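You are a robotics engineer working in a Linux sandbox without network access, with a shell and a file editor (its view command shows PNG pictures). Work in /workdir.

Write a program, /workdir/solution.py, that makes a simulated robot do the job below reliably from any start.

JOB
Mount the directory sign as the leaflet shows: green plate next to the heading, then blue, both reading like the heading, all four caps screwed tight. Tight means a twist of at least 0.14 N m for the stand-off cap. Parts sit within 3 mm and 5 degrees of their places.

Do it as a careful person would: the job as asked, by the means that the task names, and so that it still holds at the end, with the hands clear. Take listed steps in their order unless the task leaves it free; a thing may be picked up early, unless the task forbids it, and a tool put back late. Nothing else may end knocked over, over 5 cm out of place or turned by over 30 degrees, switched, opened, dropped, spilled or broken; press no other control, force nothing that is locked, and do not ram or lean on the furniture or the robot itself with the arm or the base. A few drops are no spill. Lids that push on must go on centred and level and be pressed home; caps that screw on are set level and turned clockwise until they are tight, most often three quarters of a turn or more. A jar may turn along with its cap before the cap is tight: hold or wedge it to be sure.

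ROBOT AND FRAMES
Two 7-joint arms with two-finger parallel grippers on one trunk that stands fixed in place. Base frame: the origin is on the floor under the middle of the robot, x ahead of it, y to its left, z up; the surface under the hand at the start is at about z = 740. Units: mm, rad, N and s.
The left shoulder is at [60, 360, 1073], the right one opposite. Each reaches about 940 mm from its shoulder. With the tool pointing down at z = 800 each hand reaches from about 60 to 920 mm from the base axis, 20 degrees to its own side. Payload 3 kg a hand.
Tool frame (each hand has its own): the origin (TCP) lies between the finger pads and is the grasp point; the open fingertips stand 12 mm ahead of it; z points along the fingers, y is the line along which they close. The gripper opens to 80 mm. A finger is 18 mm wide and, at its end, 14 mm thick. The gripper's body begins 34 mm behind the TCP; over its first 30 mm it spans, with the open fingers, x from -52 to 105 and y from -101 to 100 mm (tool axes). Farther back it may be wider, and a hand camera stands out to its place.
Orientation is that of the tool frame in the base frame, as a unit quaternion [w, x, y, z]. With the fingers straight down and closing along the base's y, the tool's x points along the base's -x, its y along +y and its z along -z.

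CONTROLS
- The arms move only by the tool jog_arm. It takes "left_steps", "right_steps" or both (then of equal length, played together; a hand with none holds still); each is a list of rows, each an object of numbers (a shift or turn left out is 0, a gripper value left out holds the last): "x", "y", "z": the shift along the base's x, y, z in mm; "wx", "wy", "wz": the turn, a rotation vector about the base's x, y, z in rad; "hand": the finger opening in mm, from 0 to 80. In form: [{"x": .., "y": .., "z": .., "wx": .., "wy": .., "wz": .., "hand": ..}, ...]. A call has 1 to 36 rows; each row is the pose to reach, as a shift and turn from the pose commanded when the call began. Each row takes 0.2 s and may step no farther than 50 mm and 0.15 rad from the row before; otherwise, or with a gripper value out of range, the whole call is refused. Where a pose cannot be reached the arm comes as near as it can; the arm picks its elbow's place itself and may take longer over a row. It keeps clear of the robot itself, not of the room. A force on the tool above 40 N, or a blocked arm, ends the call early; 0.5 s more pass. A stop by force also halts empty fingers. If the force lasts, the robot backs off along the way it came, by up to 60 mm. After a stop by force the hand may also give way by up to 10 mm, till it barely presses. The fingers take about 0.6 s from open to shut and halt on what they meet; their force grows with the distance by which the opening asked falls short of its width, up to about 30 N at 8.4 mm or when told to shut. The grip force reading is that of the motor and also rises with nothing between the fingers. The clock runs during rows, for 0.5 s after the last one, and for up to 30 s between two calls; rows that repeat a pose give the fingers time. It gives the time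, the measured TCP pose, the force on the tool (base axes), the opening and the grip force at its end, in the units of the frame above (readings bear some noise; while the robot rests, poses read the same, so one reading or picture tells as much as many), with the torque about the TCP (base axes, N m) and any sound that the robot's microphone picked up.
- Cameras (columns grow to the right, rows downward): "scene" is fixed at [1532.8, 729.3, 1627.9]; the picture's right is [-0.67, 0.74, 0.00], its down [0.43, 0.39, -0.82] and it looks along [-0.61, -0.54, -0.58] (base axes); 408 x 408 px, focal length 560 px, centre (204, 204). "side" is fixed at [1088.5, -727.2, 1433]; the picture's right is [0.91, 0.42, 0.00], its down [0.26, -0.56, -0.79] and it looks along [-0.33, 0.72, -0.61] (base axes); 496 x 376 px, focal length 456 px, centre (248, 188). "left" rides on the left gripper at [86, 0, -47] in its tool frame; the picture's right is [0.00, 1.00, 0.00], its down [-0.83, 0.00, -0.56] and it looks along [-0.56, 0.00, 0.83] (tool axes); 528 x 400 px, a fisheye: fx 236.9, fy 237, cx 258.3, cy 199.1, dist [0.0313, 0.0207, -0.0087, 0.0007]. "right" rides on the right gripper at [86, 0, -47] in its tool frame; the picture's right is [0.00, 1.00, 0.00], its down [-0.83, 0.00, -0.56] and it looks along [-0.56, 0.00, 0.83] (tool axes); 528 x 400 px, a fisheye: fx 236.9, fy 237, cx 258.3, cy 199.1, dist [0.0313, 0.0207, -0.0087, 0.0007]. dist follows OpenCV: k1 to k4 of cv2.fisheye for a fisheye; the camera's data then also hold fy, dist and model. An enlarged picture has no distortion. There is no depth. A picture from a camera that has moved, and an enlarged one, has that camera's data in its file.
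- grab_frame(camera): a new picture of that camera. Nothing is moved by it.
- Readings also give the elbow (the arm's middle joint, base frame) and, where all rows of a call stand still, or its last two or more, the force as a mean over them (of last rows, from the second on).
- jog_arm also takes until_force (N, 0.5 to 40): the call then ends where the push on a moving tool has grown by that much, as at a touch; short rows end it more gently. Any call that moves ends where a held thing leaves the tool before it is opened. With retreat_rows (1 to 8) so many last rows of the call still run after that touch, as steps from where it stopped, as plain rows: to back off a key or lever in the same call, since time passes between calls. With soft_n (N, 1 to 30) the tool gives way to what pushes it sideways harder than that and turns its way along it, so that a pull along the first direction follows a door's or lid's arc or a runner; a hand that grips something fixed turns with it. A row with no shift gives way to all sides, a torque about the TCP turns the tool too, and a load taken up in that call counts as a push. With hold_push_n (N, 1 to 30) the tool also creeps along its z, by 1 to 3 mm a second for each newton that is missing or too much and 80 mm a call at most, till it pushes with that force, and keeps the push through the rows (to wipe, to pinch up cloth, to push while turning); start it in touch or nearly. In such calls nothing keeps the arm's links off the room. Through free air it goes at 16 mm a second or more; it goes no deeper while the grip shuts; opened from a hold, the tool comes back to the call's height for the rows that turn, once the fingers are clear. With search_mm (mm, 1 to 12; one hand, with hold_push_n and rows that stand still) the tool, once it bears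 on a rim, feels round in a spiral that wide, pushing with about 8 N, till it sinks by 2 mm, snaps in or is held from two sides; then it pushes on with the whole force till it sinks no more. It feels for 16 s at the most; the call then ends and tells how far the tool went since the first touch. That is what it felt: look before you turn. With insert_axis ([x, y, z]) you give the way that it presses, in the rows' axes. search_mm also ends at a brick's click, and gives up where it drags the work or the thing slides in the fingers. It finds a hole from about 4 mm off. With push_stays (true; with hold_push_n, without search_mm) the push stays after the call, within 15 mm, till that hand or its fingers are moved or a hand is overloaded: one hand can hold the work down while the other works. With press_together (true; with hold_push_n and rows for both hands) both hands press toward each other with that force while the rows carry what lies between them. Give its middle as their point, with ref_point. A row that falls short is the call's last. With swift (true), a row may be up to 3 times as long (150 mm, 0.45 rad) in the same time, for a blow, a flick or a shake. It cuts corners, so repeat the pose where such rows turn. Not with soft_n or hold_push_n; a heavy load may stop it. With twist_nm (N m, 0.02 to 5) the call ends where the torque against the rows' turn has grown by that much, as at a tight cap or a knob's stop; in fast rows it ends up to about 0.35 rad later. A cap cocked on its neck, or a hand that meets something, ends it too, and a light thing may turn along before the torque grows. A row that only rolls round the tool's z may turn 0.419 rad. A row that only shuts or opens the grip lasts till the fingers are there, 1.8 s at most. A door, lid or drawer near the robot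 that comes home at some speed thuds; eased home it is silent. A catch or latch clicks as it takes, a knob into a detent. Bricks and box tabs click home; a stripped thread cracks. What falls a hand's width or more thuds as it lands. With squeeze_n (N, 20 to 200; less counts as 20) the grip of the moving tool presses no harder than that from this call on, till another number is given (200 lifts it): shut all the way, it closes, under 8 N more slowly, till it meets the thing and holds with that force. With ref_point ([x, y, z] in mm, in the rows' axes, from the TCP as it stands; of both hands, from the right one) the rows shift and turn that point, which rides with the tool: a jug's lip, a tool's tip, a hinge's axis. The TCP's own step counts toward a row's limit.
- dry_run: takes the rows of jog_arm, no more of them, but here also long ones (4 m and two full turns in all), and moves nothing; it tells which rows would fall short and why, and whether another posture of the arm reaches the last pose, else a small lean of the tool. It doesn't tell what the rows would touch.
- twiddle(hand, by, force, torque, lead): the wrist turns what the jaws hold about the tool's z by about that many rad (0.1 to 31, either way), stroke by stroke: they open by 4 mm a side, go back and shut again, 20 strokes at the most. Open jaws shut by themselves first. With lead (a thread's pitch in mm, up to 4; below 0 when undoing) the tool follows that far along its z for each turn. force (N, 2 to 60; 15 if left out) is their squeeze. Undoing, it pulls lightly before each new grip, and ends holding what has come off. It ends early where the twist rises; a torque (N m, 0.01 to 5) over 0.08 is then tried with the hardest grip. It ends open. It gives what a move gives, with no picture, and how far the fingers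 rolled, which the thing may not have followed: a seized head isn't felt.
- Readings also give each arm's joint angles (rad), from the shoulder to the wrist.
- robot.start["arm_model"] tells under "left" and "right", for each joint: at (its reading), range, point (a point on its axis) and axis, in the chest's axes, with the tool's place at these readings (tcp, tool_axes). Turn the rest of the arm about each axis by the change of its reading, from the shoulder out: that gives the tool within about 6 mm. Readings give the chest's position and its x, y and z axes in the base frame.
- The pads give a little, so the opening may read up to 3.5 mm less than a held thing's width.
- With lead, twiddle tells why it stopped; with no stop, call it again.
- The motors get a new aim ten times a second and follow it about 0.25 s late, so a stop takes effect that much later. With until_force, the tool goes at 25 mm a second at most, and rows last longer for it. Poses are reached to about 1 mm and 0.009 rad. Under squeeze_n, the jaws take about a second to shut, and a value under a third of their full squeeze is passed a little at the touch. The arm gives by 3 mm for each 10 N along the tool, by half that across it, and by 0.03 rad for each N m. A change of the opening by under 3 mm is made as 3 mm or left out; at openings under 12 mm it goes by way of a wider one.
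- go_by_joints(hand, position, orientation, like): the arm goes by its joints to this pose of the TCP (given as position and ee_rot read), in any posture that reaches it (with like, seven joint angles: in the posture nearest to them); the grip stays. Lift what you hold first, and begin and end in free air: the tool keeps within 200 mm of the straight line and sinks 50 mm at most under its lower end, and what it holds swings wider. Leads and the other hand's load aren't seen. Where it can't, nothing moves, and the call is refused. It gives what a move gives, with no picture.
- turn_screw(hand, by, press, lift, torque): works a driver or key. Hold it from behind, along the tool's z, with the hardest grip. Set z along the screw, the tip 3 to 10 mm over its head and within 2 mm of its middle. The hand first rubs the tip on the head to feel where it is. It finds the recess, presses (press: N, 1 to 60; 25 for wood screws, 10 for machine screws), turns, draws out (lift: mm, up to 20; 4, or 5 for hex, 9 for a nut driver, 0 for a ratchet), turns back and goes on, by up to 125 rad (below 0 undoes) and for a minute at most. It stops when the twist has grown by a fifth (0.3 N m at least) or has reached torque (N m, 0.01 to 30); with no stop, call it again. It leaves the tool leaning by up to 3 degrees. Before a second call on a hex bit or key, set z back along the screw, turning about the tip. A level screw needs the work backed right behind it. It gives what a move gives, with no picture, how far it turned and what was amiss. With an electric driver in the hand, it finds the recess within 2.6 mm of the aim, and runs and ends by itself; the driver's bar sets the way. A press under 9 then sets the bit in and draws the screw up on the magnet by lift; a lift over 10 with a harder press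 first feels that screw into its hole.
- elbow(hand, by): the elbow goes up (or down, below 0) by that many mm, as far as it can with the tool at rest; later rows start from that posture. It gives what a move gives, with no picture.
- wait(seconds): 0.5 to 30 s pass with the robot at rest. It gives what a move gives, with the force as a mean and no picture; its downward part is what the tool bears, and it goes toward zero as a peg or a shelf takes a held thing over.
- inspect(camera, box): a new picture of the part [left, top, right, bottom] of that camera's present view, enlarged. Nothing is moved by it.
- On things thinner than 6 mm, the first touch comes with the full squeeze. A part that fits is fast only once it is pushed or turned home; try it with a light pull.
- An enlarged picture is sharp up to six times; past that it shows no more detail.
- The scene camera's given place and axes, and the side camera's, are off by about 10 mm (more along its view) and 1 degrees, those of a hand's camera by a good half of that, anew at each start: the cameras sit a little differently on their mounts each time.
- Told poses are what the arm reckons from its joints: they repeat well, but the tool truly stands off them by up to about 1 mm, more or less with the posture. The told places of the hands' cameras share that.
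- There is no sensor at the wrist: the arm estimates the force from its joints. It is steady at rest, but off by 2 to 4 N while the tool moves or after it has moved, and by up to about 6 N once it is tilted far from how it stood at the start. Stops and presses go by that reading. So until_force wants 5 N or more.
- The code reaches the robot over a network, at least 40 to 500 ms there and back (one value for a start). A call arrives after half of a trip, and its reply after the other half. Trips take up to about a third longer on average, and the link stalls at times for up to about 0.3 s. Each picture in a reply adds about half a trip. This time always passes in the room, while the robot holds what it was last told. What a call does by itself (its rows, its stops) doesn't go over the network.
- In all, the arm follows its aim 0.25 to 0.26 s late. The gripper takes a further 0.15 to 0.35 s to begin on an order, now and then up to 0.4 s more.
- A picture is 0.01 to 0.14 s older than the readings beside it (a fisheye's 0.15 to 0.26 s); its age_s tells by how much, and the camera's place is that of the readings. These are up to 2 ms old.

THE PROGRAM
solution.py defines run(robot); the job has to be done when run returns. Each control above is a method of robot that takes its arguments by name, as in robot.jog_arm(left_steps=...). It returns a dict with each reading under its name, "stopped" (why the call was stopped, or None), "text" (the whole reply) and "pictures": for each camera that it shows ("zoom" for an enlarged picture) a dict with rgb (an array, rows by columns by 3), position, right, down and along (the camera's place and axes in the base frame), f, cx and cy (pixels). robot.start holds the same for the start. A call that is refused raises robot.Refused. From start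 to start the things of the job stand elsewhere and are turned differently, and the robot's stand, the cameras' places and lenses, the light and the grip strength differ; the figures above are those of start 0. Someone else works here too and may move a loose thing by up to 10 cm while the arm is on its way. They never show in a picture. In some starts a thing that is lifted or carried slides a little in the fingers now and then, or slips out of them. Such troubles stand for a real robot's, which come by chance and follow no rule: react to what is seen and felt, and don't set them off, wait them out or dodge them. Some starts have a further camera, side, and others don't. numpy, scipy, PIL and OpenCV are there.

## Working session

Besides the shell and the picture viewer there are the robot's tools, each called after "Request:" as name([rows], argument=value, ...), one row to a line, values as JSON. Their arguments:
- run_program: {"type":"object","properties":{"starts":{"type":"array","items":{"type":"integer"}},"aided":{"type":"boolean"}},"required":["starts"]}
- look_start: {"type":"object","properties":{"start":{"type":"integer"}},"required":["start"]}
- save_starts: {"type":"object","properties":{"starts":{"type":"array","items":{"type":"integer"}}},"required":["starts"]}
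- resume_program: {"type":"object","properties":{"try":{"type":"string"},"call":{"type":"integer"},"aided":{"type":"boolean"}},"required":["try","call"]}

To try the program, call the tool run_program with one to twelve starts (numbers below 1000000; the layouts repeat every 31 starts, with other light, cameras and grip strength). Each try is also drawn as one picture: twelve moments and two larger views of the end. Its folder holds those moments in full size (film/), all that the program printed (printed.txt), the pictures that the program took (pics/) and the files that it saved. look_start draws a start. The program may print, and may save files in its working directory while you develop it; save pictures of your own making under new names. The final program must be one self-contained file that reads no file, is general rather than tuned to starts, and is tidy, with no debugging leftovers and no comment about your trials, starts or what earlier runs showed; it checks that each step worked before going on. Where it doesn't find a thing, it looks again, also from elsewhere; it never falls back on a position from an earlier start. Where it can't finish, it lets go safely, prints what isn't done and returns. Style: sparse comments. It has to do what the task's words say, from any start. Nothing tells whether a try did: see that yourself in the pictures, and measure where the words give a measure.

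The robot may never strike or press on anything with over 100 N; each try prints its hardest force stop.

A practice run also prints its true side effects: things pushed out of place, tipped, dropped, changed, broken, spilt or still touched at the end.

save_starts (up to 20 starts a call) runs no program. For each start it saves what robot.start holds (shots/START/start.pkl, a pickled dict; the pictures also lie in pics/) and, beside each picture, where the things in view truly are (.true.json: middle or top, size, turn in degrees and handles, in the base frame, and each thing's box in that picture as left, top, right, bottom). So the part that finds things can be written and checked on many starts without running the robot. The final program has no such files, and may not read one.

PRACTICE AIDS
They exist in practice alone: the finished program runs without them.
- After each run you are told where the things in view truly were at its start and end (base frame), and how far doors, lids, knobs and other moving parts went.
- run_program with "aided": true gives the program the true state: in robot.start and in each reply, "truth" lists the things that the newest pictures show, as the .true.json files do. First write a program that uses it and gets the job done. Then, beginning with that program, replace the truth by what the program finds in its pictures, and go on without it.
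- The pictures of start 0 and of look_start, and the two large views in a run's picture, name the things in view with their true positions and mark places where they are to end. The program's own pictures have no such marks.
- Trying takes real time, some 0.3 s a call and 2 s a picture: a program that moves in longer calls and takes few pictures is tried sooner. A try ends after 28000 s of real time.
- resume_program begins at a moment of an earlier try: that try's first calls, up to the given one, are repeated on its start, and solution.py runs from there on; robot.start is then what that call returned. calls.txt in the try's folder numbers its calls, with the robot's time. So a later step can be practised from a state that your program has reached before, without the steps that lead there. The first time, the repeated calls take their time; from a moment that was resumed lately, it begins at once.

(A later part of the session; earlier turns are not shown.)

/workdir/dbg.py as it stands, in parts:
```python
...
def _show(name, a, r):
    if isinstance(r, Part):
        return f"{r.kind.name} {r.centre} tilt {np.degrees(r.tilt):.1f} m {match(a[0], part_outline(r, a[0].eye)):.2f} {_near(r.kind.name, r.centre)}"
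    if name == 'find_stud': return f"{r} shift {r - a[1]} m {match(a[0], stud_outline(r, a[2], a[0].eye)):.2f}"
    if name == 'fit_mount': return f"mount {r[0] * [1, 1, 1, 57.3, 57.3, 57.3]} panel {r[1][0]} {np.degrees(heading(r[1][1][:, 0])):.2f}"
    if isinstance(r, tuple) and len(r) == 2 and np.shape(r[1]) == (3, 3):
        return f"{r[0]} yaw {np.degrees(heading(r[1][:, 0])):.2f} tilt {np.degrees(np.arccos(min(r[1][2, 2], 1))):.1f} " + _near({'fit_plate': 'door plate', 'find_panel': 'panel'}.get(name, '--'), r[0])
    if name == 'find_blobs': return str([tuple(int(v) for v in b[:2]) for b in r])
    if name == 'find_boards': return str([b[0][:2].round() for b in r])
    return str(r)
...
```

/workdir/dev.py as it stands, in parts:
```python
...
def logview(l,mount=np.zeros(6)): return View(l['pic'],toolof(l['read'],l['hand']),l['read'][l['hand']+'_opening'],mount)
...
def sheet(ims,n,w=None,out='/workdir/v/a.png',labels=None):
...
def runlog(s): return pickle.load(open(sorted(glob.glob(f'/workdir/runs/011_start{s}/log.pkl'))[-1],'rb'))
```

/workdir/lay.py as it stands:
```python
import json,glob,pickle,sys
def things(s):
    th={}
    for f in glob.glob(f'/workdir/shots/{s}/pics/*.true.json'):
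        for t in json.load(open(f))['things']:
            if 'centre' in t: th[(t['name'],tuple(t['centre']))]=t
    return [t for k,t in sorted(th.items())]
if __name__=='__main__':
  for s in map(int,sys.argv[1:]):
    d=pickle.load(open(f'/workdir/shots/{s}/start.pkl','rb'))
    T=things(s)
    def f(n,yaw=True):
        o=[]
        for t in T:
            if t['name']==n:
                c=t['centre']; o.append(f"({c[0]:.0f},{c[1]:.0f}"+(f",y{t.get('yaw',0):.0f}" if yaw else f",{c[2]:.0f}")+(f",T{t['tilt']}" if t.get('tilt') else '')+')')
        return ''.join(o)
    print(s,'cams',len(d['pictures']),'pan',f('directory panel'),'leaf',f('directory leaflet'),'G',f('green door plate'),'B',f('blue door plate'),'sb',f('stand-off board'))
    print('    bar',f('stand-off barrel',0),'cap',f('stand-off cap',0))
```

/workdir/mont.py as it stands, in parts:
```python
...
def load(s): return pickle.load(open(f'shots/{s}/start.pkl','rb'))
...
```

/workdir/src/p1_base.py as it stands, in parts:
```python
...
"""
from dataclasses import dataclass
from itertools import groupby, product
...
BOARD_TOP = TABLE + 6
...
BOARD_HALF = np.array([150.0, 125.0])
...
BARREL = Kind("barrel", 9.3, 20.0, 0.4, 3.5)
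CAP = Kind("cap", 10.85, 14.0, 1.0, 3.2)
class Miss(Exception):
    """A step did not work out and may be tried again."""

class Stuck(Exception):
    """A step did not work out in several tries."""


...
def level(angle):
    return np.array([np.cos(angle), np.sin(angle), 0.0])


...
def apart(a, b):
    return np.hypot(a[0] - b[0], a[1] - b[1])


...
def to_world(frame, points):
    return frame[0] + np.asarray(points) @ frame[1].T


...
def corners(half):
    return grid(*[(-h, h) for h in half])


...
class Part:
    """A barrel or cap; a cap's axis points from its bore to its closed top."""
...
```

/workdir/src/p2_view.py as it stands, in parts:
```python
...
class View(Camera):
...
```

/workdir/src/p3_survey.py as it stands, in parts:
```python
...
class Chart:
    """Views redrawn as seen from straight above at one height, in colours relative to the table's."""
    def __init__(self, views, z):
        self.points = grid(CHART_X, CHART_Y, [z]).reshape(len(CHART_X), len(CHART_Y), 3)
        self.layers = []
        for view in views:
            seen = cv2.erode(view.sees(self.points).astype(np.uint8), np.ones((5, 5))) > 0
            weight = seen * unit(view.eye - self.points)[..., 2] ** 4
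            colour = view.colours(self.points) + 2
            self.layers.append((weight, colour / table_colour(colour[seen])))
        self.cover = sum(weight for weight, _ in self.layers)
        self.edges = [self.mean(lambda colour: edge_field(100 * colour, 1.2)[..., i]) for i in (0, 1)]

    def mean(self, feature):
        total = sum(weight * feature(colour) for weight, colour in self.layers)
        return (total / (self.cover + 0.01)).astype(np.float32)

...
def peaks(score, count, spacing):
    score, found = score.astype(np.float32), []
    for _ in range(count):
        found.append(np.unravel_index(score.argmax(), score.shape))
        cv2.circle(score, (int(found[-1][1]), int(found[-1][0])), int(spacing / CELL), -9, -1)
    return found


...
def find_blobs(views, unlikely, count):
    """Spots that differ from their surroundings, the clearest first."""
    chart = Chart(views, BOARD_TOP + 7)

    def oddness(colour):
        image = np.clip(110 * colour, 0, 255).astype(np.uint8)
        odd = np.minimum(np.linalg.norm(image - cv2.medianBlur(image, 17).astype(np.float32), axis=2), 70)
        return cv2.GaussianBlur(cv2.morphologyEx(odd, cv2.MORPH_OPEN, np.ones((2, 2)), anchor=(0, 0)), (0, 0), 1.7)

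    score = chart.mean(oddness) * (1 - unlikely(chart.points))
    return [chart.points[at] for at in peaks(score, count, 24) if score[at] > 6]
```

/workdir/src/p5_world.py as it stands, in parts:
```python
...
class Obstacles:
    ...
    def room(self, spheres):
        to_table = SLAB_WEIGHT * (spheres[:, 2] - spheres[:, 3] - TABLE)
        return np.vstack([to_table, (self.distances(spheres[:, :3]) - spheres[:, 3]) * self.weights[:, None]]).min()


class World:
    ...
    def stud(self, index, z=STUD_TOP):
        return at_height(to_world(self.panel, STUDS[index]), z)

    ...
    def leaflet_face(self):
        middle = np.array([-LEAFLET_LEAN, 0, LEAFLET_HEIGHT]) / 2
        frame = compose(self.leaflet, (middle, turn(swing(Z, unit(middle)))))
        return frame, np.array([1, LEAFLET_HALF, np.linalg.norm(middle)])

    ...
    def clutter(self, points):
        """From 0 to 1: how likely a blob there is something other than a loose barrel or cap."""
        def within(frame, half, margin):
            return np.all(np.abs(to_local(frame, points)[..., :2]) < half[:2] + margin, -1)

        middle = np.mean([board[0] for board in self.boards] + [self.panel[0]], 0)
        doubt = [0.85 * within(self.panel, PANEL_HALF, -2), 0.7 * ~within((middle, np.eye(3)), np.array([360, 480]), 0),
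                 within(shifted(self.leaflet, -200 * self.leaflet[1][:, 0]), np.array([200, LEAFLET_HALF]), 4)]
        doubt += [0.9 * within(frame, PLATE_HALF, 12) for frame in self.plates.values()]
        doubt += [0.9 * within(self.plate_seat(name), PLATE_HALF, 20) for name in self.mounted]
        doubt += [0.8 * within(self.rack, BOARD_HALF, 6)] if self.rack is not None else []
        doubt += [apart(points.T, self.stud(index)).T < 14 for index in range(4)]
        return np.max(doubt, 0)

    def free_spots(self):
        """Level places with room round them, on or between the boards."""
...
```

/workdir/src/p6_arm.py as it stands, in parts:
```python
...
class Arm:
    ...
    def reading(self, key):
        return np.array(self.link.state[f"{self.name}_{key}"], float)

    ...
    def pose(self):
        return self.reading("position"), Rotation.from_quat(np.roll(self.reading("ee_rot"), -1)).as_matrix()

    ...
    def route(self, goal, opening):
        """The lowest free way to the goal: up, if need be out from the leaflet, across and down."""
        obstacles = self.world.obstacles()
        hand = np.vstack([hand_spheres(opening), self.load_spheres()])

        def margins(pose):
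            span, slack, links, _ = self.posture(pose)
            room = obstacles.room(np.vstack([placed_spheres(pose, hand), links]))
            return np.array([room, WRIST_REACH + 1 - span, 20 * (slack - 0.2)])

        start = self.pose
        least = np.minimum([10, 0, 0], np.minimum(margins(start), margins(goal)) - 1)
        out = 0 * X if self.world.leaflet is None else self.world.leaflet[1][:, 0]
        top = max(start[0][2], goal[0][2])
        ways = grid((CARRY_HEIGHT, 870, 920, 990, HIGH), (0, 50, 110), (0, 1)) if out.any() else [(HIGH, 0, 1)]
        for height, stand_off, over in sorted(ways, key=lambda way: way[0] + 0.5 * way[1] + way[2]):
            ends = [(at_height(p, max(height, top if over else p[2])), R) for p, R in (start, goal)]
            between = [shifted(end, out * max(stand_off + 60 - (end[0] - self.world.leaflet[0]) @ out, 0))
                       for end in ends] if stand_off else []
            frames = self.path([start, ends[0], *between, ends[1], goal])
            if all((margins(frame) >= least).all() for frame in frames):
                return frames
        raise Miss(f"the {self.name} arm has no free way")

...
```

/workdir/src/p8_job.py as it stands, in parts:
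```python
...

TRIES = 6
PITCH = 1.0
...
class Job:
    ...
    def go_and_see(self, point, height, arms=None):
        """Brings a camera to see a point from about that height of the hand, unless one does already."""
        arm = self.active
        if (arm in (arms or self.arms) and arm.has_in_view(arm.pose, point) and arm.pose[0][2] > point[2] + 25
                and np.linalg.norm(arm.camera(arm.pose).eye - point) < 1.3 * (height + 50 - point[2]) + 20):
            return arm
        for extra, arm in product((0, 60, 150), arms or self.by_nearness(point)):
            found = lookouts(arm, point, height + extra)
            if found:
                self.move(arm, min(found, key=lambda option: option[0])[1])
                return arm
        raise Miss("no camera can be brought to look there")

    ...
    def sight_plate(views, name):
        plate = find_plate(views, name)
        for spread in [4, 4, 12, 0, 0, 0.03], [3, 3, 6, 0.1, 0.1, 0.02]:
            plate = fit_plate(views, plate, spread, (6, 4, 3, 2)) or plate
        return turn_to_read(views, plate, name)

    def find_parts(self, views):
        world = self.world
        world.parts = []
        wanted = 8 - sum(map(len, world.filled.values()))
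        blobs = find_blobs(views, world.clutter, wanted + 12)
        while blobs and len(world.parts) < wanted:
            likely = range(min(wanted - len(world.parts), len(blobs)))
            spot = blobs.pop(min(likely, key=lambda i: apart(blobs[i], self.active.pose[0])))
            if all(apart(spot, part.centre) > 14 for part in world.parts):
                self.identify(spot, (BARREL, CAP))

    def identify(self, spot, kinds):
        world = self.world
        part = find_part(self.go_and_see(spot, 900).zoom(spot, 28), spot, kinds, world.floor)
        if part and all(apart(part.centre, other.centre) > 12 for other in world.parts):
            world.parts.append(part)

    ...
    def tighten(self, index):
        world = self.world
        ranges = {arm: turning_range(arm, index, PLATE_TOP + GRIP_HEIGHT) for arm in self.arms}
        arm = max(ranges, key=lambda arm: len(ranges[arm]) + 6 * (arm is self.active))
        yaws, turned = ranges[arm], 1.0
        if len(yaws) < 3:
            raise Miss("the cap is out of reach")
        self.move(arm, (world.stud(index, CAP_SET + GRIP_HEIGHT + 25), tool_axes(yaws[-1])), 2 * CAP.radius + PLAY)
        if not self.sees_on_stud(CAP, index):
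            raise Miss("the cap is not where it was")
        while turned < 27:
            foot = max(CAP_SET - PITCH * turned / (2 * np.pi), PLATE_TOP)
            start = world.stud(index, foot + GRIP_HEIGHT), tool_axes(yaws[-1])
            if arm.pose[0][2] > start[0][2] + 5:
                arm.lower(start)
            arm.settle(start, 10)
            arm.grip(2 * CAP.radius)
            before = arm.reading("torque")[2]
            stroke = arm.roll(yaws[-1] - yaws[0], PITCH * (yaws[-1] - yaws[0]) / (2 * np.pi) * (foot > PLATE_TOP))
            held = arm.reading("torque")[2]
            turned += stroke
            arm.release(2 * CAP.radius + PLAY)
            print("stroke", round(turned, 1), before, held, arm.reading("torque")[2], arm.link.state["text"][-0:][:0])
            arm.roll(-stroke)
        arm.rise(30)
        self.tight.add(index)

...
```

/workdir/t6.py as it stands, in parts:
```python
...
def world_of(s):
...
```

View /workdir/runs/012_start3/film.png

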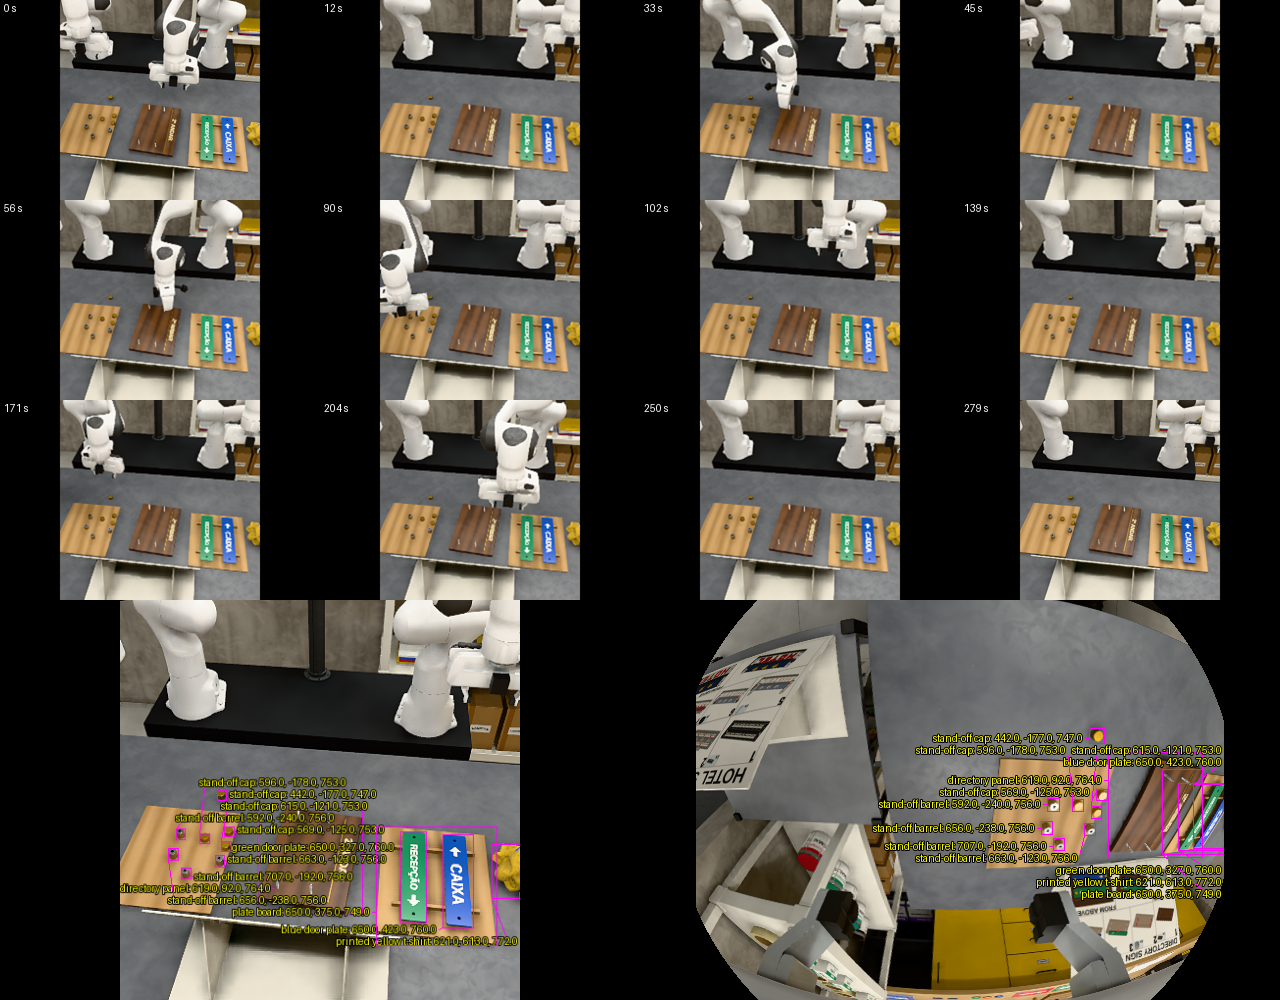

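```bash
cd /workdir && cat >> dev.py <<'E'
class Log:
    def __init__(s,name):
        s.dir=sorted(glob.glob(f'/workdir/runs/{name}*'))[-1]; d=pickle.load(open(s.dir+'/log.pkl','rb')); s.V,s.C=d['views'],d['calls']
    def view(s,i,mount=None):
        l=s.V[i]; return View(l['pic'],l['tool'],l['opening'],l['mount'] if mount is None else mount)
    def un(s,o):
        if isinstance(o,tuple) and len(o) and isinstance(o[0],str):
            if o[0]=='view': return s.view(o[1],o[2])
            if o[0]=='part': return Part(BARREL if o[1]=='barrel' else CAP,o[2],o[3])
            if o[0]=='kind': return BARREL if o[1]=='barrel' else CAP
        if isinstance(o,(list,tuple)): return type(o)(s.un(i) for i in o)
        return o
    def args(s,k): return s.un(s.C[k]['a'])
    def res(s,k): return s.un(s.C[k].get('r'))
    def find(s,f): return [k for k,c in enumerate(s.C) if c['f']==f]
E
cat > t8.py <<'E'
from dev import *
import sys
L=Log(sys.argv[1]); V=L.args(L.find('find_blobs')[0])[0]
sheet([L.V[i]['pic']['rgb'] for i in range(6)],3,out='v/a.png')
c=Chart(V,BOARD_TOP+7)
ims=[np.clip(110*col*(w>0)[...,None],0,255).astype('uint8')[::-1,::-1] for w,col in c.layers]
sheet(ims,3,520,out='v/b.png')
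E
python3 t8.py 012_start3
```

```text
(no output)
```

View /workdir/v/a.png

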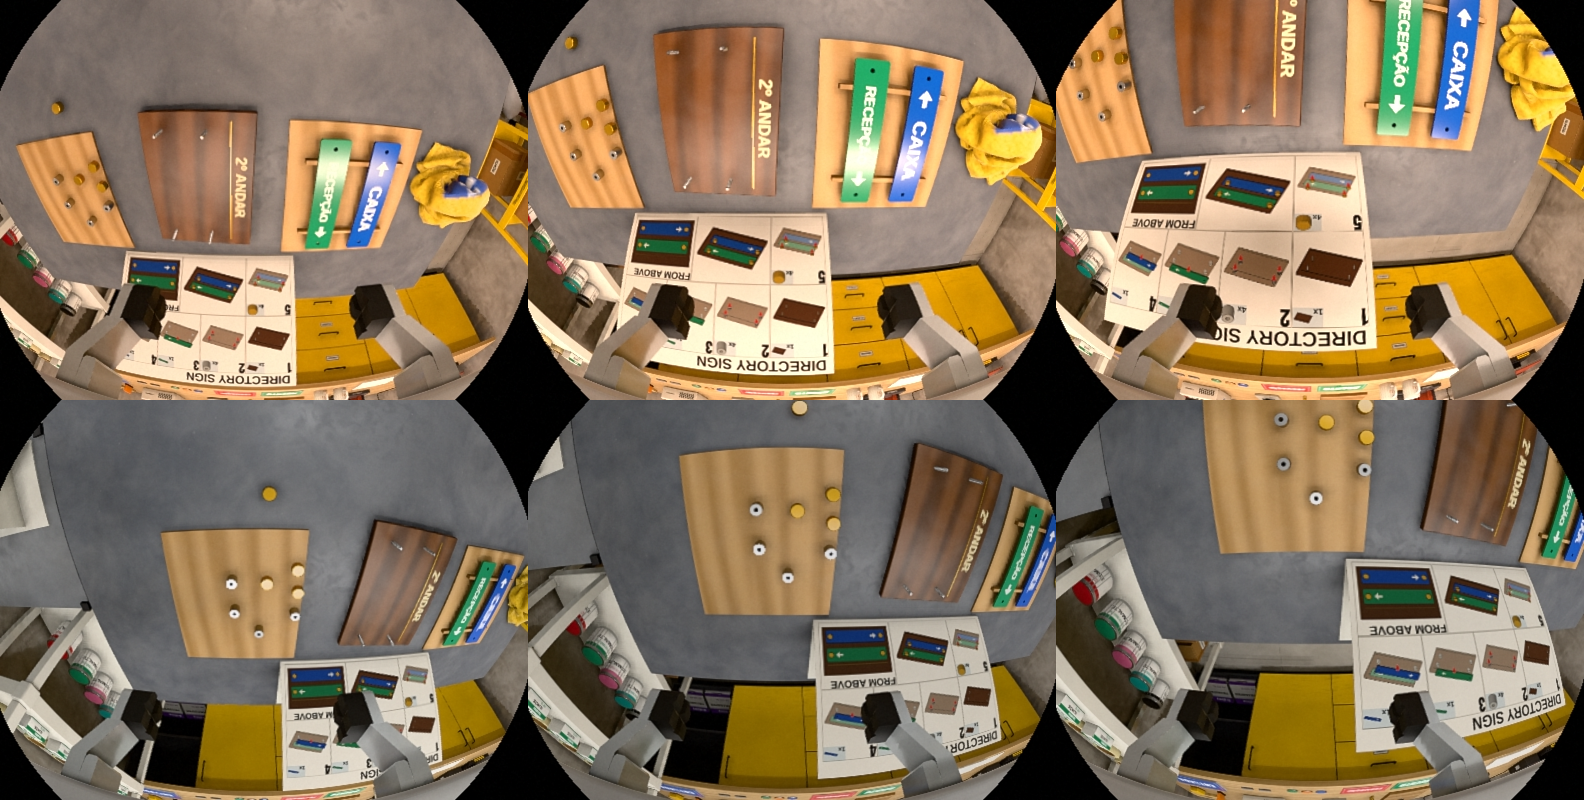

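View /workdir/v/b.png

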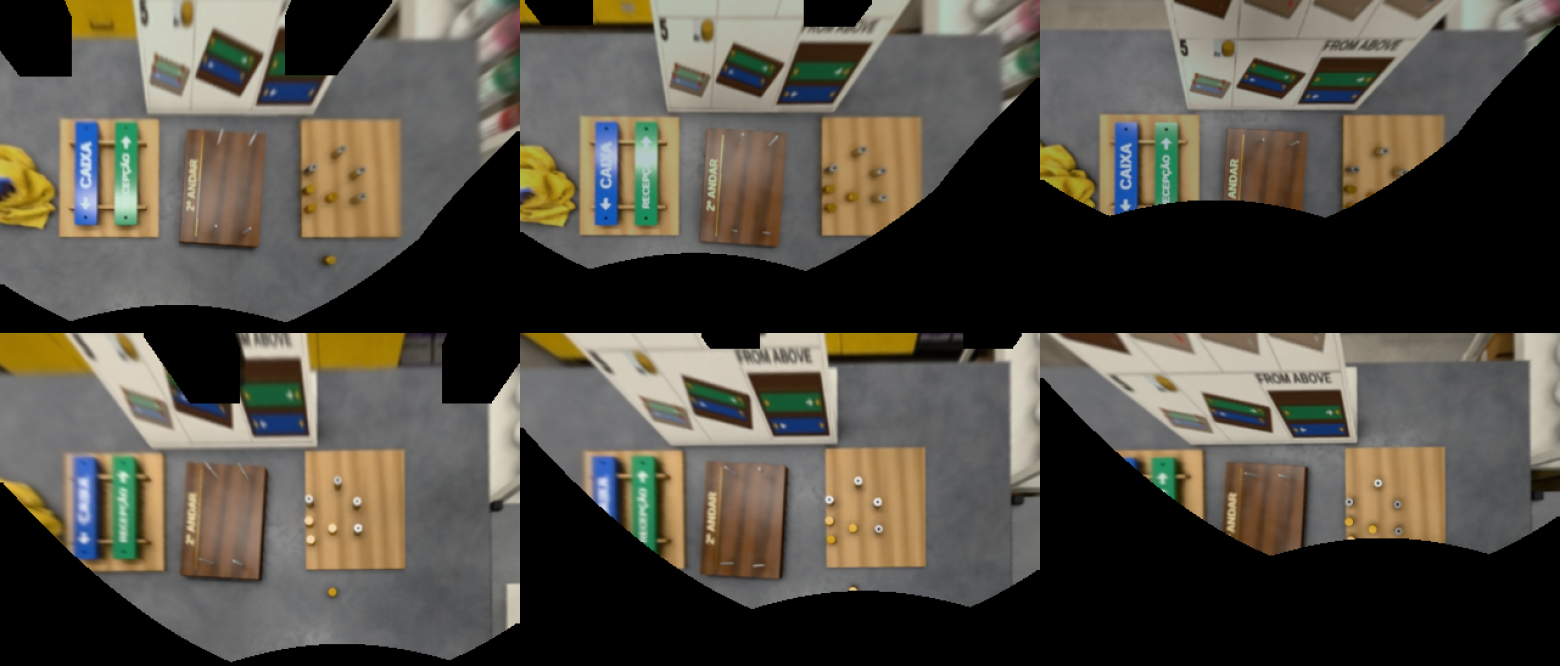

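```bash
cd /workdir && python3 - <<'E'
import re
p='src/p3_survey.py'; s=open(p).read()
old=s[s.index("    score = chart.mean(oddness)"):]
new='''    odd = chart.mean(oddness)
    rods = [cv2.line(np.zeros((17, 17), np.uint8), *(tuple(int(round(8 + end * v)) for v in level(angle)[:2])
                                                    for end in (-8, 8)), 1) for angle in np.arange(12) * np.pi / 12]
    streaks = np.max([cv2.morphologyEx(odd, cv2.MORPH_OPEN, rod) for rod in rods], 0)
    score = (odd - streaks) * (1 - unlikely(chart.points))
    return [chart.points[at] for at in peaks(score, count, 24) if score[at] > 3]
'''
open(p,'w').write(s.replace(old,new))
E
cat > t9.py <<'E'
from dev import *
import sys
P0=peaks; keep={}
def pk(score,c,s):
    keep['s']=score; return P0(score,c,s)
import dev
dev.peaks=pk
ims=[]
for a in sys.argv[1:]:
    if '_' in a: L=Log(a); V=L.args(L.find('find_blobs')[0])[0]; s=int(a.split('start')[1])
    else: s=int(a); V=[logview(l) for l in runlog(s)]
    from t6 import world_of
    w,A=world_of(s%31)
    B=find_blobs(V,w.clutter,16); sc=keep['s']
    o=[]
    for b in B:
        d=min(apart(b,p.centre) for p in w.parts); v=sc[int((b[0]-260)/3),int((b[1]+640)/3)]
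        o.append(f'{v:.0f}' if d<22 else f'[{v:.0f}]')
    print(a,*o)
    ims.append(np.clip(sc*8,0,255).astype('uint8')[::-1,::-1])
sheet(ims,3,500)
E
python3 t9.py 012_start3 44 45 46 52 53 55 59 61
```

```text
012_start3 52 40 40 39 39 33 [32] 29 27 [27] [26] [22] [17] [17] [13] [12]
44 38 36 35 35 33 [29] 24 23 23 [22] [21] [19] [19] [18] [17] [13]
45 40 37 35 35 34 [31] [30] [26] 25 [23] [21] [18] [14] [14] 14 13
46 49 [44] 43 43 [42] 40 36 28 27 [25] [24] [24] [23] [20] 19 [17]
52 51 39 35 34 31 [26] 25 25 [22] [20] [19] [19] 17 [17] [15] [13]
53 42 37 35 35 34 [31] [30] [29] [26] [25] [24] [23] 22 21 [18] [18]
55 40 37 37 36 35 33 32 28 [27] [25] [24] [24] [23] [20] [18] [16]
59 [45] 42 38 35 34 [28] [27] 25 [24] 20 [19] 18 16 [15] [15] [15]
61 52 45 41 38 37 35 [33] 33 [29] [27] [22] [21] 19 [13] [12] [11]
```

View /workdir/v/a.png

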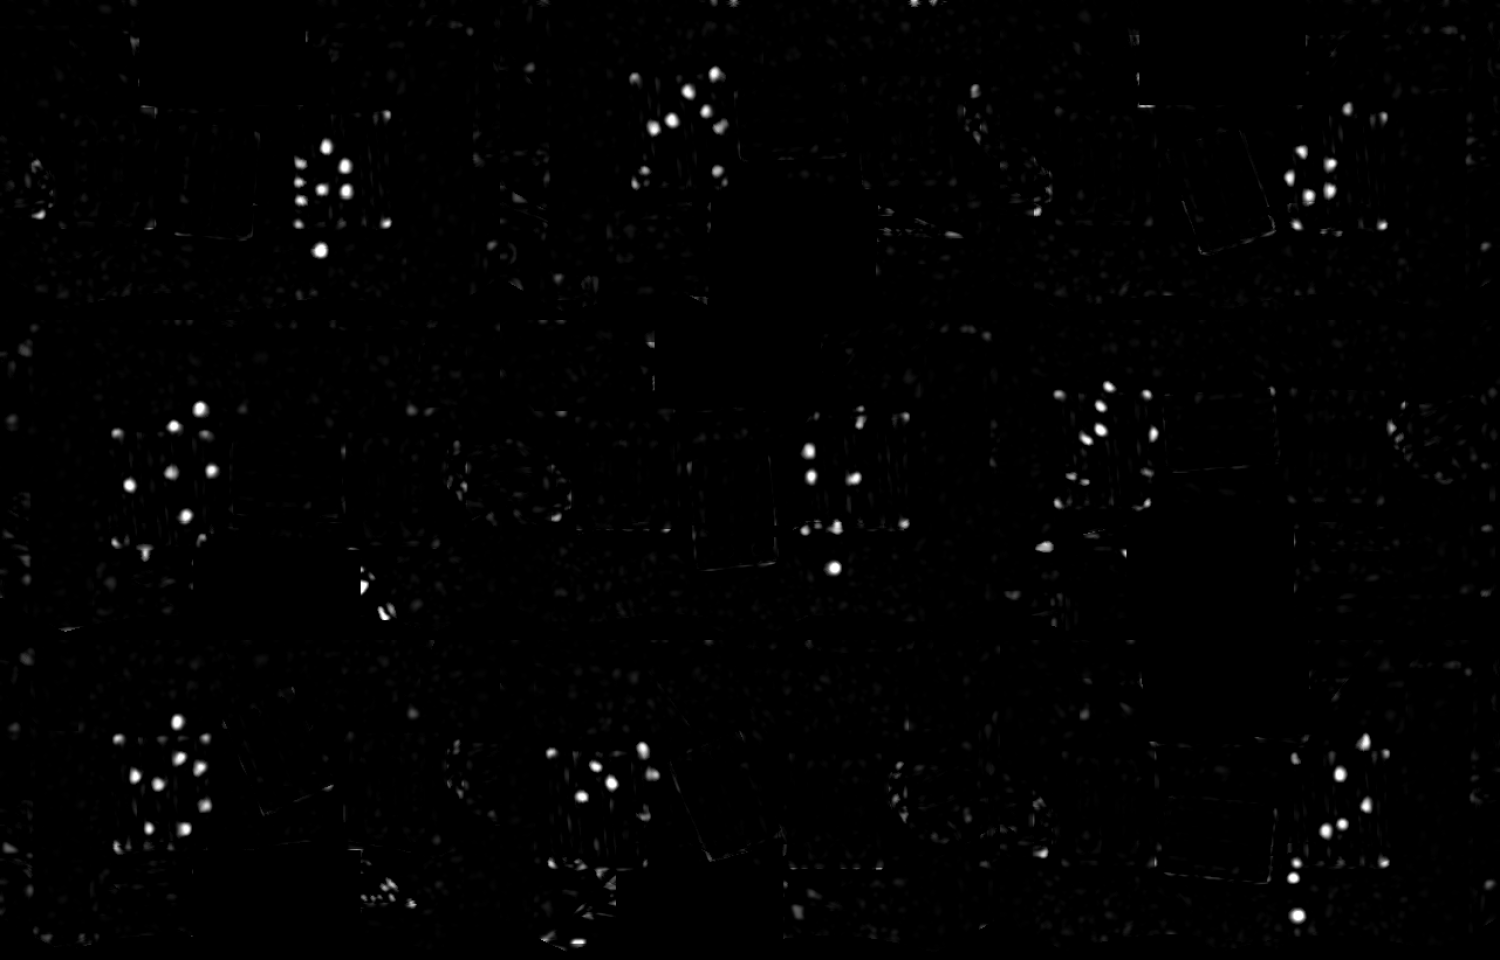

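```bash
cd /workdir && python3 - <<'E'
def sub(p,a,b):
    s=open(p).read(); assert s.count(a)==1,(p,a,s.count(a)); open(p,'w').write(s.replace(a,b))
sub('src/p5_world.py',"""        doubt += [apart(points.T, self.stud(index)).T < 14 for index in range(4)]
""","""        doubt += [apart(points.T, self.stud(index)).T < 14 for index in range(4)]
        doubt += [0.55 * (apart(points.T, corner).T < 17)
                  for board in self.boards for corner in to_world(board, corners(np.r_[BOARD_HALF - 4, 0]))]
""")
sub('src/p8_job.py',"""        blobs = find_blobs(views, world.clutter, wanted + 12)
""","""        for view in views:
            view.blockers = [world.leaflet_face()]
        blobs = find_blobs(views, world.clutter, wanted + 14)
""")
sub('src/p8_job.py',"""                self.identify(spot, (BARREL, CAP))
""","""                with suppress(Unreachable):
                    self.identify(spot, (BARREL, CAP))
""")
sub('src/p8_job.py','raise Miss("no camera can be brought to look there")','raise Unreachable("no camera can be brought to look there")')
sub('src/p6_arm.py','raise Miss(f"the {self.name} arm has no free way")','raise Unreachable(f"the {self.name} arm has no free way")')
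sub('src/p1_base.py','class Stuck(Exception):','class Unreachable(Miss):\n    """A move was not begun, for lack of reach or room."""\n\n\nclass Stuck(Exception):')
sub('src/p1_base.py','from dataclasses','from contextlib import suppress\nfrom dataclasses')
sub('src/p8_job.py',"[3, 3, 6, 0.1, 0.1, 0.02]","[3, 3, 4, 0.01, 0.05, 0.02]")
sub('src/p8_job.py',"[4, 4, 12, 0, 0, 0.03]","[4, 4, 5, 0, 0, 0.03]")
sub('src/p8_job.py',"TRIES = 6","TRIES = 2")
sub('src/p8_job.py',"""            print("stroke", round(turned, 1), before, held, arm.reading("torque")[2], arm.link.state["text"][-0:][:0])""","""            print("stroke", round(turned, 1), before, held, arm.reading("torque")[2], arm.pose[0], arm.width)""")
E
cat > sub.py <<'E'
def sub(p,a,b):
    import glob
    p=glob.glob(f'/workdir/src/{p}*.py')[0] if len(p)==2 else p
    s=open(p).read(); assert s.count(a)==1,(p,a,s.count(a)); open(p,'w').write(s.replace(a,b))
def cut(p,a,b,new):
    import glob
    p=glob.glob(f'/workdir/src/{p}*.py')[0] if len(p)==2 else p
    s=open(p).read(); assert s.count(a)==1,(p,a,s.count(a)); i=s.index(a); j=s.index(b,i+1) if b else len(s)
    open(p,'w').write(s[:i]+new+s[j:])
E
cat >> dbg.py <<'E'
import builtins as _b
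_out = open('trace.txt', 'w')
def print(*a, **k):
    k.pop('file', None); k.pop('flush', None); _b.print(*a, **k, file=_out, flush=True)
    if not str(a[0]).startswith(('  [', 'stroke')): _b.print(*a, **k)
E
./mk d
```

```text
1767 solution.py
```

Request:
run_program(starts=[3,1], aided=true)

```text
start 3: the program ran to its end; ended at 319 s after 187 calls; force stops 0; side effects: none; picture: runs/013_start3/film.png
truly, at the start (base frame, mm): directory panel middle [619.0, 92.0, 764.0], turned -4.0 degrees; stand-off barrel middle [592.0, -240.0, 756.0], turned 17.0 degrees; stand-off barrel middle [663.0, -123.0, 756.0], turned -114.0 degrees; stand-off barrel middle [707.0, -192.0, 756.0], turned -54.0 degrees; stand-off barrel middle [656.0, -238.0, 756.0], turned -58.0 degrees; green door plate middle [650.0, 327.0, 760.0], turned 0.0 degrees; blue door plate middle [650.0, 423.0, 760.0], turned 0.0 degrees; stand-off cap middle [569.0, -125.0, 753.0], turned 125.0 degrees; stand-off cap middle [442.0, -177.0, 747.0], turned 101.0 degrees; stand-off cap middle [615.0, -121.0, 753.0], turned 58.0 degrees; stand-off cap middle [596.0, -178.0, 753.0], turned 137.0 degrees; plate board middle [650.0, 375.0, 749.0], turned -90.0 degrees; stand-off board middle [650.0, -235.0, 743.0], turned -90.0 degrees; directory leaflet middle [910.0, 70.0, 873.0], turned -90.0 degrees
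truly, at the end (base frame, mm): directory panel middle [616.0, 88.0, 764.0], turned -3.0 degrees; stand-off barrel middle [510.0, 112.0, 767.0], turned 24.0 degrees; stand-off barrel middle [725.0, 100.0, 767.0], turned -103.0 degrees; stand-off barrel middle [720.0, 23.0, 767.0], turned -41.0 degrees; stand-off barrel middle [505.0, 35.0, 767.0], turned -58.0 degrees; green door plate middle [616.0, 106.0, 779.0], turned -3.0 degrees; blue door plate middle [611.0, 30.0, 779.0], turned -3.0 degrees; stand-off cap middle [569.0, -125.0, 753.0], turned 125.0 degrees; stand-off cap middle [442.0, -177.0, 747.0], turned 101.0 degrees; stand-off cap middle [615.0, -121.0, 753.0], turned 58.0 degrees; stand-off cap middle [596.0, -178.0, 753.0], turned 136.0 degrees; printed yellow t-shirt middle [621.0, 613.0, 772.0], its own corners (two of the hem, then the upper outer ends) [[625.0, 534.0, 741.0], [617.0, 606.0, 741.0], [719.0, 662.0, 741.0], [544.0, 558.0, 741.0]], the middle of its top edge [643.0, 697.0, 745.0], 20% lying open; plate board middle [650.0, 375.0, 749.0], turned -90.0 degrees
To set a cap on: the stud is out of reach.
To set a cap on: the panel cannot be drawn within reach.
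Gave up trying to set a cap on.
Not done: 4 caps not tight.

start 1: the program ran to its end; ended at 396 s after 205 calls; force stops 0; side effects: none; picture: runs/013_start1/film.png
truly, at the start (base frame, mm): directory panel middle [632.0, -9.0, 764.0], turned -92.0 degrees; stand-off barrel middle [625.0, -263.0, 756.0], turned 179.0 degrees; stand-off barrel middle [810.0, -324.0, 753.0], turned -140.0 degrees; stand-off barrel middle [774.0, -275.0, 756.0], turned -14.0 degrees; stand-off barrel middle [681.0, -376.0, 756.0], turned 14.0 degrees; green door plate middle [650.0, 227.0, 760.0], turned 0.0 degrees; blue door plate middle [650.0, 323.0, 760.0], turned 0.0 degrees; stand-off cap middle [412.0, -226.0, 747.0], turned -158.0 degrees; stand-off cap middle [355.0, -242.0, 747.0], turned -92.0 degrees; stand-off cap middle [619.0, -213.0, 753.0], turned -17.0 degrees; stand-off cap middle [605.0, -335.0, 753.0], turned -90.0 degrees; stand-off board middle [650.0, -335.0, 743.0], turned -90.0 degrees; plate board middle [650.0, 275.0, 749.0], turned -90.0 degrees
truly, at the end (base frame, mm): directory panel middle [632.0, -11.0, 764.0], turned -92.0 degrees; stand-off barrel middle [654.0, 97.0, 767.0], turned -160.0 degrees; stand-off barrel middle [772.0, -327.0, 756.0], turned -129.0 degrees; stand-off barrel middle [647.0, -119.0, 767.0], turned -17.0 degrees; stand-off barrel middle [578.0, 99.0, 767.0], turned 16.0 degrees; green door plate middle [650.0, 227.0, 760.0], turned 0.0 degrees; blue door plate middle [650.0, 323.0, 760.0], turned 0.0 degrees; stand-off cap middle [412.0, -226.0, 747.0], turned -158.0 degrees; stand-off cap middle [355.0, -242.0, 747.0], turned -92.0 degrees; stand-off cap middle [619.0, -213.0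, 753.0], turned -17.0 degrees; stand-off cap middle [605.0, -335.0, 753.0], turned -90.0 degrees; printed yellow t-shirt middle [621.0, 513.0, 772.0], its own corners (two of the hem, then the upper outer ends) [[625.0, 434.0, 741.0], [617.0, 506.0, 741.0], [719.0, 562.0, 741.0], [544.0, 458.0, 741.0]], the middle of its top edge [643.0, 597.0, 745.0], 20% lying open; stand-off board middle [650.0, -335.0, 743.0], turned -90.0 degrees
To mount a barrel: what was held has slipped out.
To mount a barrel: no barrel can be reached.
To mount a barrel: what was held has slipped out.
Gave up trying to mount a barrel.
Not done: 1 barrels not mounted, 4 caps not tight, the green plate not mounted, the blue plate not mounted.
```

```bash
cd /workdir; grep -v "find_plate\|turn_to\|find_boards\|find_leaf" runs/013_start3/trace.txt | cut -c1-210 | sed -n 8,200p
```

```text
  [38 t63] #14 find_blobs [0, 1, 2, 3, 4, 5] [(437, -181), (650, -244), (590, -244), (596, -184), (701, -193), (566, -130), (611, -124), (659, -130), (995, 308), (527, 536), (806, 269), (503, -340), (662, 545),
  [42 t83] #15 find_part [18] cap [ 569.9 -126.   753. ] tilt 0.0 m 0.89 err [ 0.9 -1.   0. ] tilt 0 yaw 125.0 (0.4s)
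  [43 t83] #16 find_part [19] cap [ 615.09 -121.83  753.  ] tilt 0.0 m 0.88 err [ 0.09 -0.83  0.  ] tilt 0 yaw 58.0 (0.3s)
  [44 t83] #17 find_part [20] cap [ 596.31 -178.91  753.  ] tilt 0.0 m 0.87 err [ 0.31 -0.91  0.  ] tilt 0 yaw 137.0 (0.3s)
  [45 t83] #18 find_part [21] barrel [ 662.87 -123.51  756.  ] tilt 0.0 m 0.87 err [-0.13 -0.51  0.  ] tilt 0 yaw -114.0 (0.3s)
  [46 t83] #19 find_part [22] barrel [ 593.03 -241.02  756.  ] tilt 0.0 m 0.83 err [ 1.03 -1.02  0.  ] tilt 0 yaw 17.0 (0.3s)
  [48 t87] #20 find_part [23] cap [ 439.95 -178.03  747.  ] tilt 0.0 m 0.94 err [-2.05 -1.03  0.  ] tilt 0 yaw 101.0 (0.3s)
  [50 t90] #21 find_part [24] barrel [ 655.52 -239.77  756.  ] tilt 0.0 m 0.79 err [-0.48 -1.77  0.  ] tilt 0 yaw -58.0 (0.3s)
  [51 t90] #22 find_part [25] barrel [ 706.65 -192.53  756.  ] tilt 0.0 m 0.84 err [-0.35 -0.53  0.  ] tilt 0 yaw -54.0 (0.3s)
  [54 t98] #23 find_part [26] barrel [ 665.27 -123.82  756.  ] tilt 0.0 m 0.55 err [ 2.27 -0.82  0.  ] tilt 0 yaw -114.0 (0.2s)
  [57 t102] lower short 0.7 left [ 665.6 -123.9  761.9] yaw -0.00 F [-0.5  0.7  0.2] op 29.8 g 0.2
  [58 t104] grip left [ 665.6 -123.8  761.8] yaw -0.00 F [-0.5  0.8  0.4] op 17.9 g 32.2
  [61 t107] #24 find_held [27] barrel [727.08  99.8  816.55] tilt 0.3 m 0.86 err [ 0.08 -1.2   0.55] tilt 0 yaw -104.0 (0.1s)
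  [61 t107] #25 find_stud [27] [729.81 102.02 788.8 ] shift [0.86 1.22 0.  ] m 0.84 (0.0s)
  [65 t111] EXTRA {'stopped in row 2 (left hand)': "the force on the tool changed by as much as was asked; the commanded pose now lies on the row's line, as far along as the tool got"}
  [65 t111] lower short 33.8 left [731.8 103.1 803.6] yaw 0.09 F [ 0.8  0.8 -0.6] op 17.6 g 30.4
  [66 t120] STOP stopped in row 3 (left hand): it sank and bears again, or is held from two sides; the commanded pose is now the measured one t: 119.9
left_position: [730.5, 101.2, 772.0]
left_ee_rot: [0.003, -0.048, 0.999, 0.001]
left_ft_force: [-0.7, 1.6, 0.4]
left_mean force: [-1.16, 0.85, 5.34]
left_torque: [-0.06, -0.02, 0.05]
left_opening: 17.6
left_grip_force: 31.0
left_joint angles: [0.321, 0.93, 0.059, 1.438, -0.075, 0.77, 0.506]
left_elbow: [345.9, 260.0, 1196.1]
right_position: [419.2, -449.5, 1090.2]
right_ee_rot: [0.001, -0
  [66 t120] EXTRA {'the left tool went since the first touch': [-1.6, -1.8, -0.5], 'stopped in row 3 (left hand)': 'it sank and bears again, or is held from two sides; the commanded pose is now the measured one
  [66 t120] feel_in short 0.2 left [730.5 101.2 772. ] yaw 0.10 F [-0.7  1.6  0.4] op 17.6 g 31.0
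  [69 t122] sees_on_stud barrel 1 True panel [617.89  89.97 756.8 ]
  [72 t130] #26 find_part [29] barrel [ 705.45 -193.48  756.  ] tilt 0.0 m 0.70 err [-1.55 -1.48  0.  ] tilt 0 yaw -54.0 (0.3s)
  [77 t135] lower short 0.7 right [ 705.3 -192.9  761.7] yaw -0.00 F [-0.9  1.2 -0.8] op 29.5 g 0.1
  [78 t137] grip right [ 705.3 -193.1  761.7] yaw -0.00 F [-0.3  0.7 -1. ] op 18.3 g 32.2
  [81 t140] #27 find_held [30] barrel [722.6   24.41 816.08] tilt 0.2 m 0.85 err [-0.4  -0.59  0.08] tilt 0 yaw -41.0 (0.2s)
  [81 t140] #28 find_stud [30] [721.42  23.8  788.8 ] shift [-0.11 -0.69  0.  ] m 0.76 (0.0s)
  [83 t144] EXTRA {'stopped in row 8 (right hand)': "the force on the tool changed by as much as was asked; the commanded pose now lies on the row's line, as far along as the tool got"}
  [83 t144] lower short 2.3 right [720.2  23.9 772.8] yaw 0.06 F [-1.7  0.1 -0.3] op 18.1 g 31.0
  [86 t146] sees_on_stud barrel 3 True panel [614.99  88.9  756.8 ]
  [88 t150] #29 find_part [32] barrel [ 591.54 -240.8   756.  ] tilt 0.0 m 0.80 err [-0.46 -0.8   0.  ] tilt 0 yaw 17.0 (0.3s)
  [90 t153] lower short 0.9 right [ 591.5 -240.   761. ] yaw 0.00 F [-0.9 -0.4 -0.7] op 29.1 g 0.0
  [91 t154] grip right [ 591.5 -240.2  761. ] yaw -0.01 F [-0.7 -0.8 -0.7] op 18.3 g 31.6
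  [94 t158] #30 find_held [33] barrel [508.21 114.72 816.09] tilt 0.2 m 0.96 err [-0.79 -0.28  0.09] tilt 0 yaw 24.0 (0.1s)
  [94 t158] #31 find_stud [33] [512.03 115.66 788.8 ] shift [3.5  1.18 0.  ] m 0.90 (0.0s)
  [97 t163] EXTRA {'stopped in row 8 (right hand)': "the force on the tool changed by as much as was asked; the commanded pose now lies on the row's line, as far along as the tool got"}
  [97 t163] lower short 2.2 right [512.2 115.9 771.8] yaw 0.10 F [-1.5  1.7 -0.4] op 18.3 g 31.4
  [100 t165] sees_on_stud barrel 0 True panel [616.83  89.67 756.8 ]
  [102 t169] #32 find_part [35] barrel [ 655.23 -238.41  756.  ] tilt 0.0 m 0.81 err [-0.77 -0.41  0.  ] tilt 0 yaw -58.0 (0.3s)
  [105 t172] lower short 0.5 right [ 655.7 -238.5  761.2] yaw -0.01 F [-1.7  0.6  0. ] op 29.4 g 0.0
  [106 t174] grip right [ 655.5 -238.7  760.9] yaw -0.01 F [-1.4  0.1 -0.4] op 18.3 g 31.4
  [109 t178] #33 find_held [36] barrel [505.1   39.   816.72] tilt 0.3 m 0.88 err [-0.9  -1.   -0.28] tilt 0 yaw -56.0 (0.2s)
  [109 t178] #34 find_stud [36] [506.61  39.93 788.8 ] shift [1.6  0.51 0.  ] m 0.86 (0.0s)
  [113 t182] EXTRA {'stopped in row 3 (right hand)': "the force on the tool changed by as much as was asked; the commanded pose now lies on the row's line, as far along as the tool got"}
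  [113 t182] lower short 33.2 right [506.8  40.7 802.9] yaw 0.01 F [-0.8  0.3 -1.8] op 18.3 g 30.8
  [114 t190] STOP stopped in row 3 (right hand): it sank and bears again, or is held from two sides; the commanded pose is now the measured one t: 190.3
left_position: [420.5, 449.6, 1090.3]
left_ee_rot: [-0.001, -0.002, 1.0, 0.001]
left_ft_force: [-0.1, 0.0, 0.5]
left_mean force: [-0.14, -0.02, 0.39]
left_torque: [0.03, -0.01, 0.03]
left_opening: 28.7
left_grip_force: 0.0
left_joint angles: [-0.063, -0.572, -0.161, 2.569, -0.098, 1.141, -0.155]
left_elbow: [-43.1, 366.9, 1383.0]
right_position: [504.7, 35.5, 771.5]
right_ee_rot: [0.004, 
  [114 t190] EXTRA {'the right tool went since the first touch': [-2.1, -5.8, 0.0], 'stopped in row 3 (right hand)': 'it sank and bears again, or is held from two sides; the commanded pose is now the measured o
  [114 t190] feel_in short -0.2 right [504.7  35.5 771.5] yaw 0.01 F [-0.3  1.  -0.7] op 18.3 g 31.2
  [117 t192] sees_on_stud barrel 2 True panel [615.63  83.73 756.8 ]
  [122 t203] measure_panel [616.09  87.05 756.8 ] -3.26 err [ 0.09 -0.95 -7.2 ] tilt 0 yaw -3.0
  [124 t206] #35 fit_plate [40] [649.88 325.61 760.27] yaw -0.26 tilt 1.4 err [-0.12 -1.39  0.27] tilt 0 yaw 0.0 (0.0s)
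  [129 t211] lower short 0.8 left [627.3 326.3 766.5] yaw -0.00 F [-0.2  0.9 -0.5] op 70.0 g 0.0
  [130 t213] grip left [627.3 326.3 766.4] yaw -0.00 F [ 0.   0.9 -0.7] op 53.5 g 31.1
  [133 t217] #36 fit_plate [41] [618.13 103.67 817.46] yaw -3.30 tilt 1.1 err [ 1.13 -1.33 -0.54] tilt 1 yaw -3.0 (0.0s)
  [139 t222] lower short 2.1 left [593.1 107.4 785.2] yaw -0.06 F [0.4 0.8 5.8] op 53.5 g 31.4
  [142 t226] #37 fit_plate [42] [616.12 104.19 780.03] yaw -3.31 tilt 0.4 err [ 0.12 -1.81  1.03] tilt 0 yaw -3.0 (0.0s)
  [142 t226] sees_mounted True
  [146 t229] measure_panel [615.82  87.81 756.8 ] -3.39 err [-0.18 -0.19 -7.2 ] tilt 0 yaw -3.0
  [148 t232] #38 fit_plate [45] [649.67 421.86 759.47] yaw -0.08 tilt 1.3 err [-0.33 -1.14 -0.53] tilt 0 yaw 0.0 (0.0s)
  [150 t236] lower short 0.6 left [627.4 422.6 765.6] yaw 0.00 F [ 0.3  0.9 -0.6] op 70.6 g 0.1
  [151 t237] grip left [627.5 422.8 765.6] yaw 0.00 F [-0.1  1.6 -0.4] op 53.3 g 31.5
  [154 t242] #39 fit_plate [46] [614.7   29.47 818.39] yaw -3.35 tilt 1.3 err [ 1.7  -0.53 -0.61] tilt 2 yaw -3.0 (0.0s)
  [158 t246] lower short 2.1 left [588.5  31.3 784.5] yaw -0.05 F [2.  1.  1.5] op 53.3 g 31.5
  [161 t249] #40 fit_plate [47] [611.87  29.11 779.59] yaw -3.30 tilt 0.9 err [ 0.87 -0.89  0.59] tilt 0 yaw -3.0 (0.0s)
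  [161 t249] sees_mounted True
To set a cap on: the stud is out of reach.
  [176 t265] #41 find_panel [48, 49, 50, 51, 52, 53] [614.47  84.63 756.8 ] yaw -3.90 tilt 0.0 err [-1.53 -3.37 -7.2 ] tilt 0 yaw -3.0 (2.3s)
  [176 t265] #44 find_blobs [48, 49, 50, 51, 52, 53] [(437, -181), (596, -184), (566, -130), (614, -124), (995, 305), (527, 536), (494, 479), (503, -340), (782, -349), (662, 545), (995, -151), (449, -613), (500
  [178 t277] #45 find_part [54] cap [ 614.56 -121.65  753.  ] tilt 0.0 m 0.88 err [-0.44 -0.65  0.  ] tilt 0 yaw 58.0 (0.4s)
  [179 t277] #46 find_part [55] cap [ 568.94 -126.18  753.  ] tilt 0.0 m 0.90 err [-0.06 -1.18  0.  ] tilt 0 yaw 125.0 (0.3s)
  [180 t277] #47 find_part [56] cap [ 596.21 -179.06  753.  ] tilt 0.0 m 0.86 err [ 0.21 -1.06  0.  ] tilt 0 yaw 136.0 (0.3s)
  [182 t280] #48 find_part [57] cap [ 441.35 -178.33  747.  ] tilt 0.0 m 0.95 err [-0.65 -1.33  0.  ] tilt 0 yaw 101.0 (0.4s)
  [184 t283] sees_on_stud cap 1 False panel [614.47  84.63 756.8 ]
To set a cap on: the panel cannot be drawn within reach.
Gave up trying to set a cap on.
Not done: 4 caps not tight.
```

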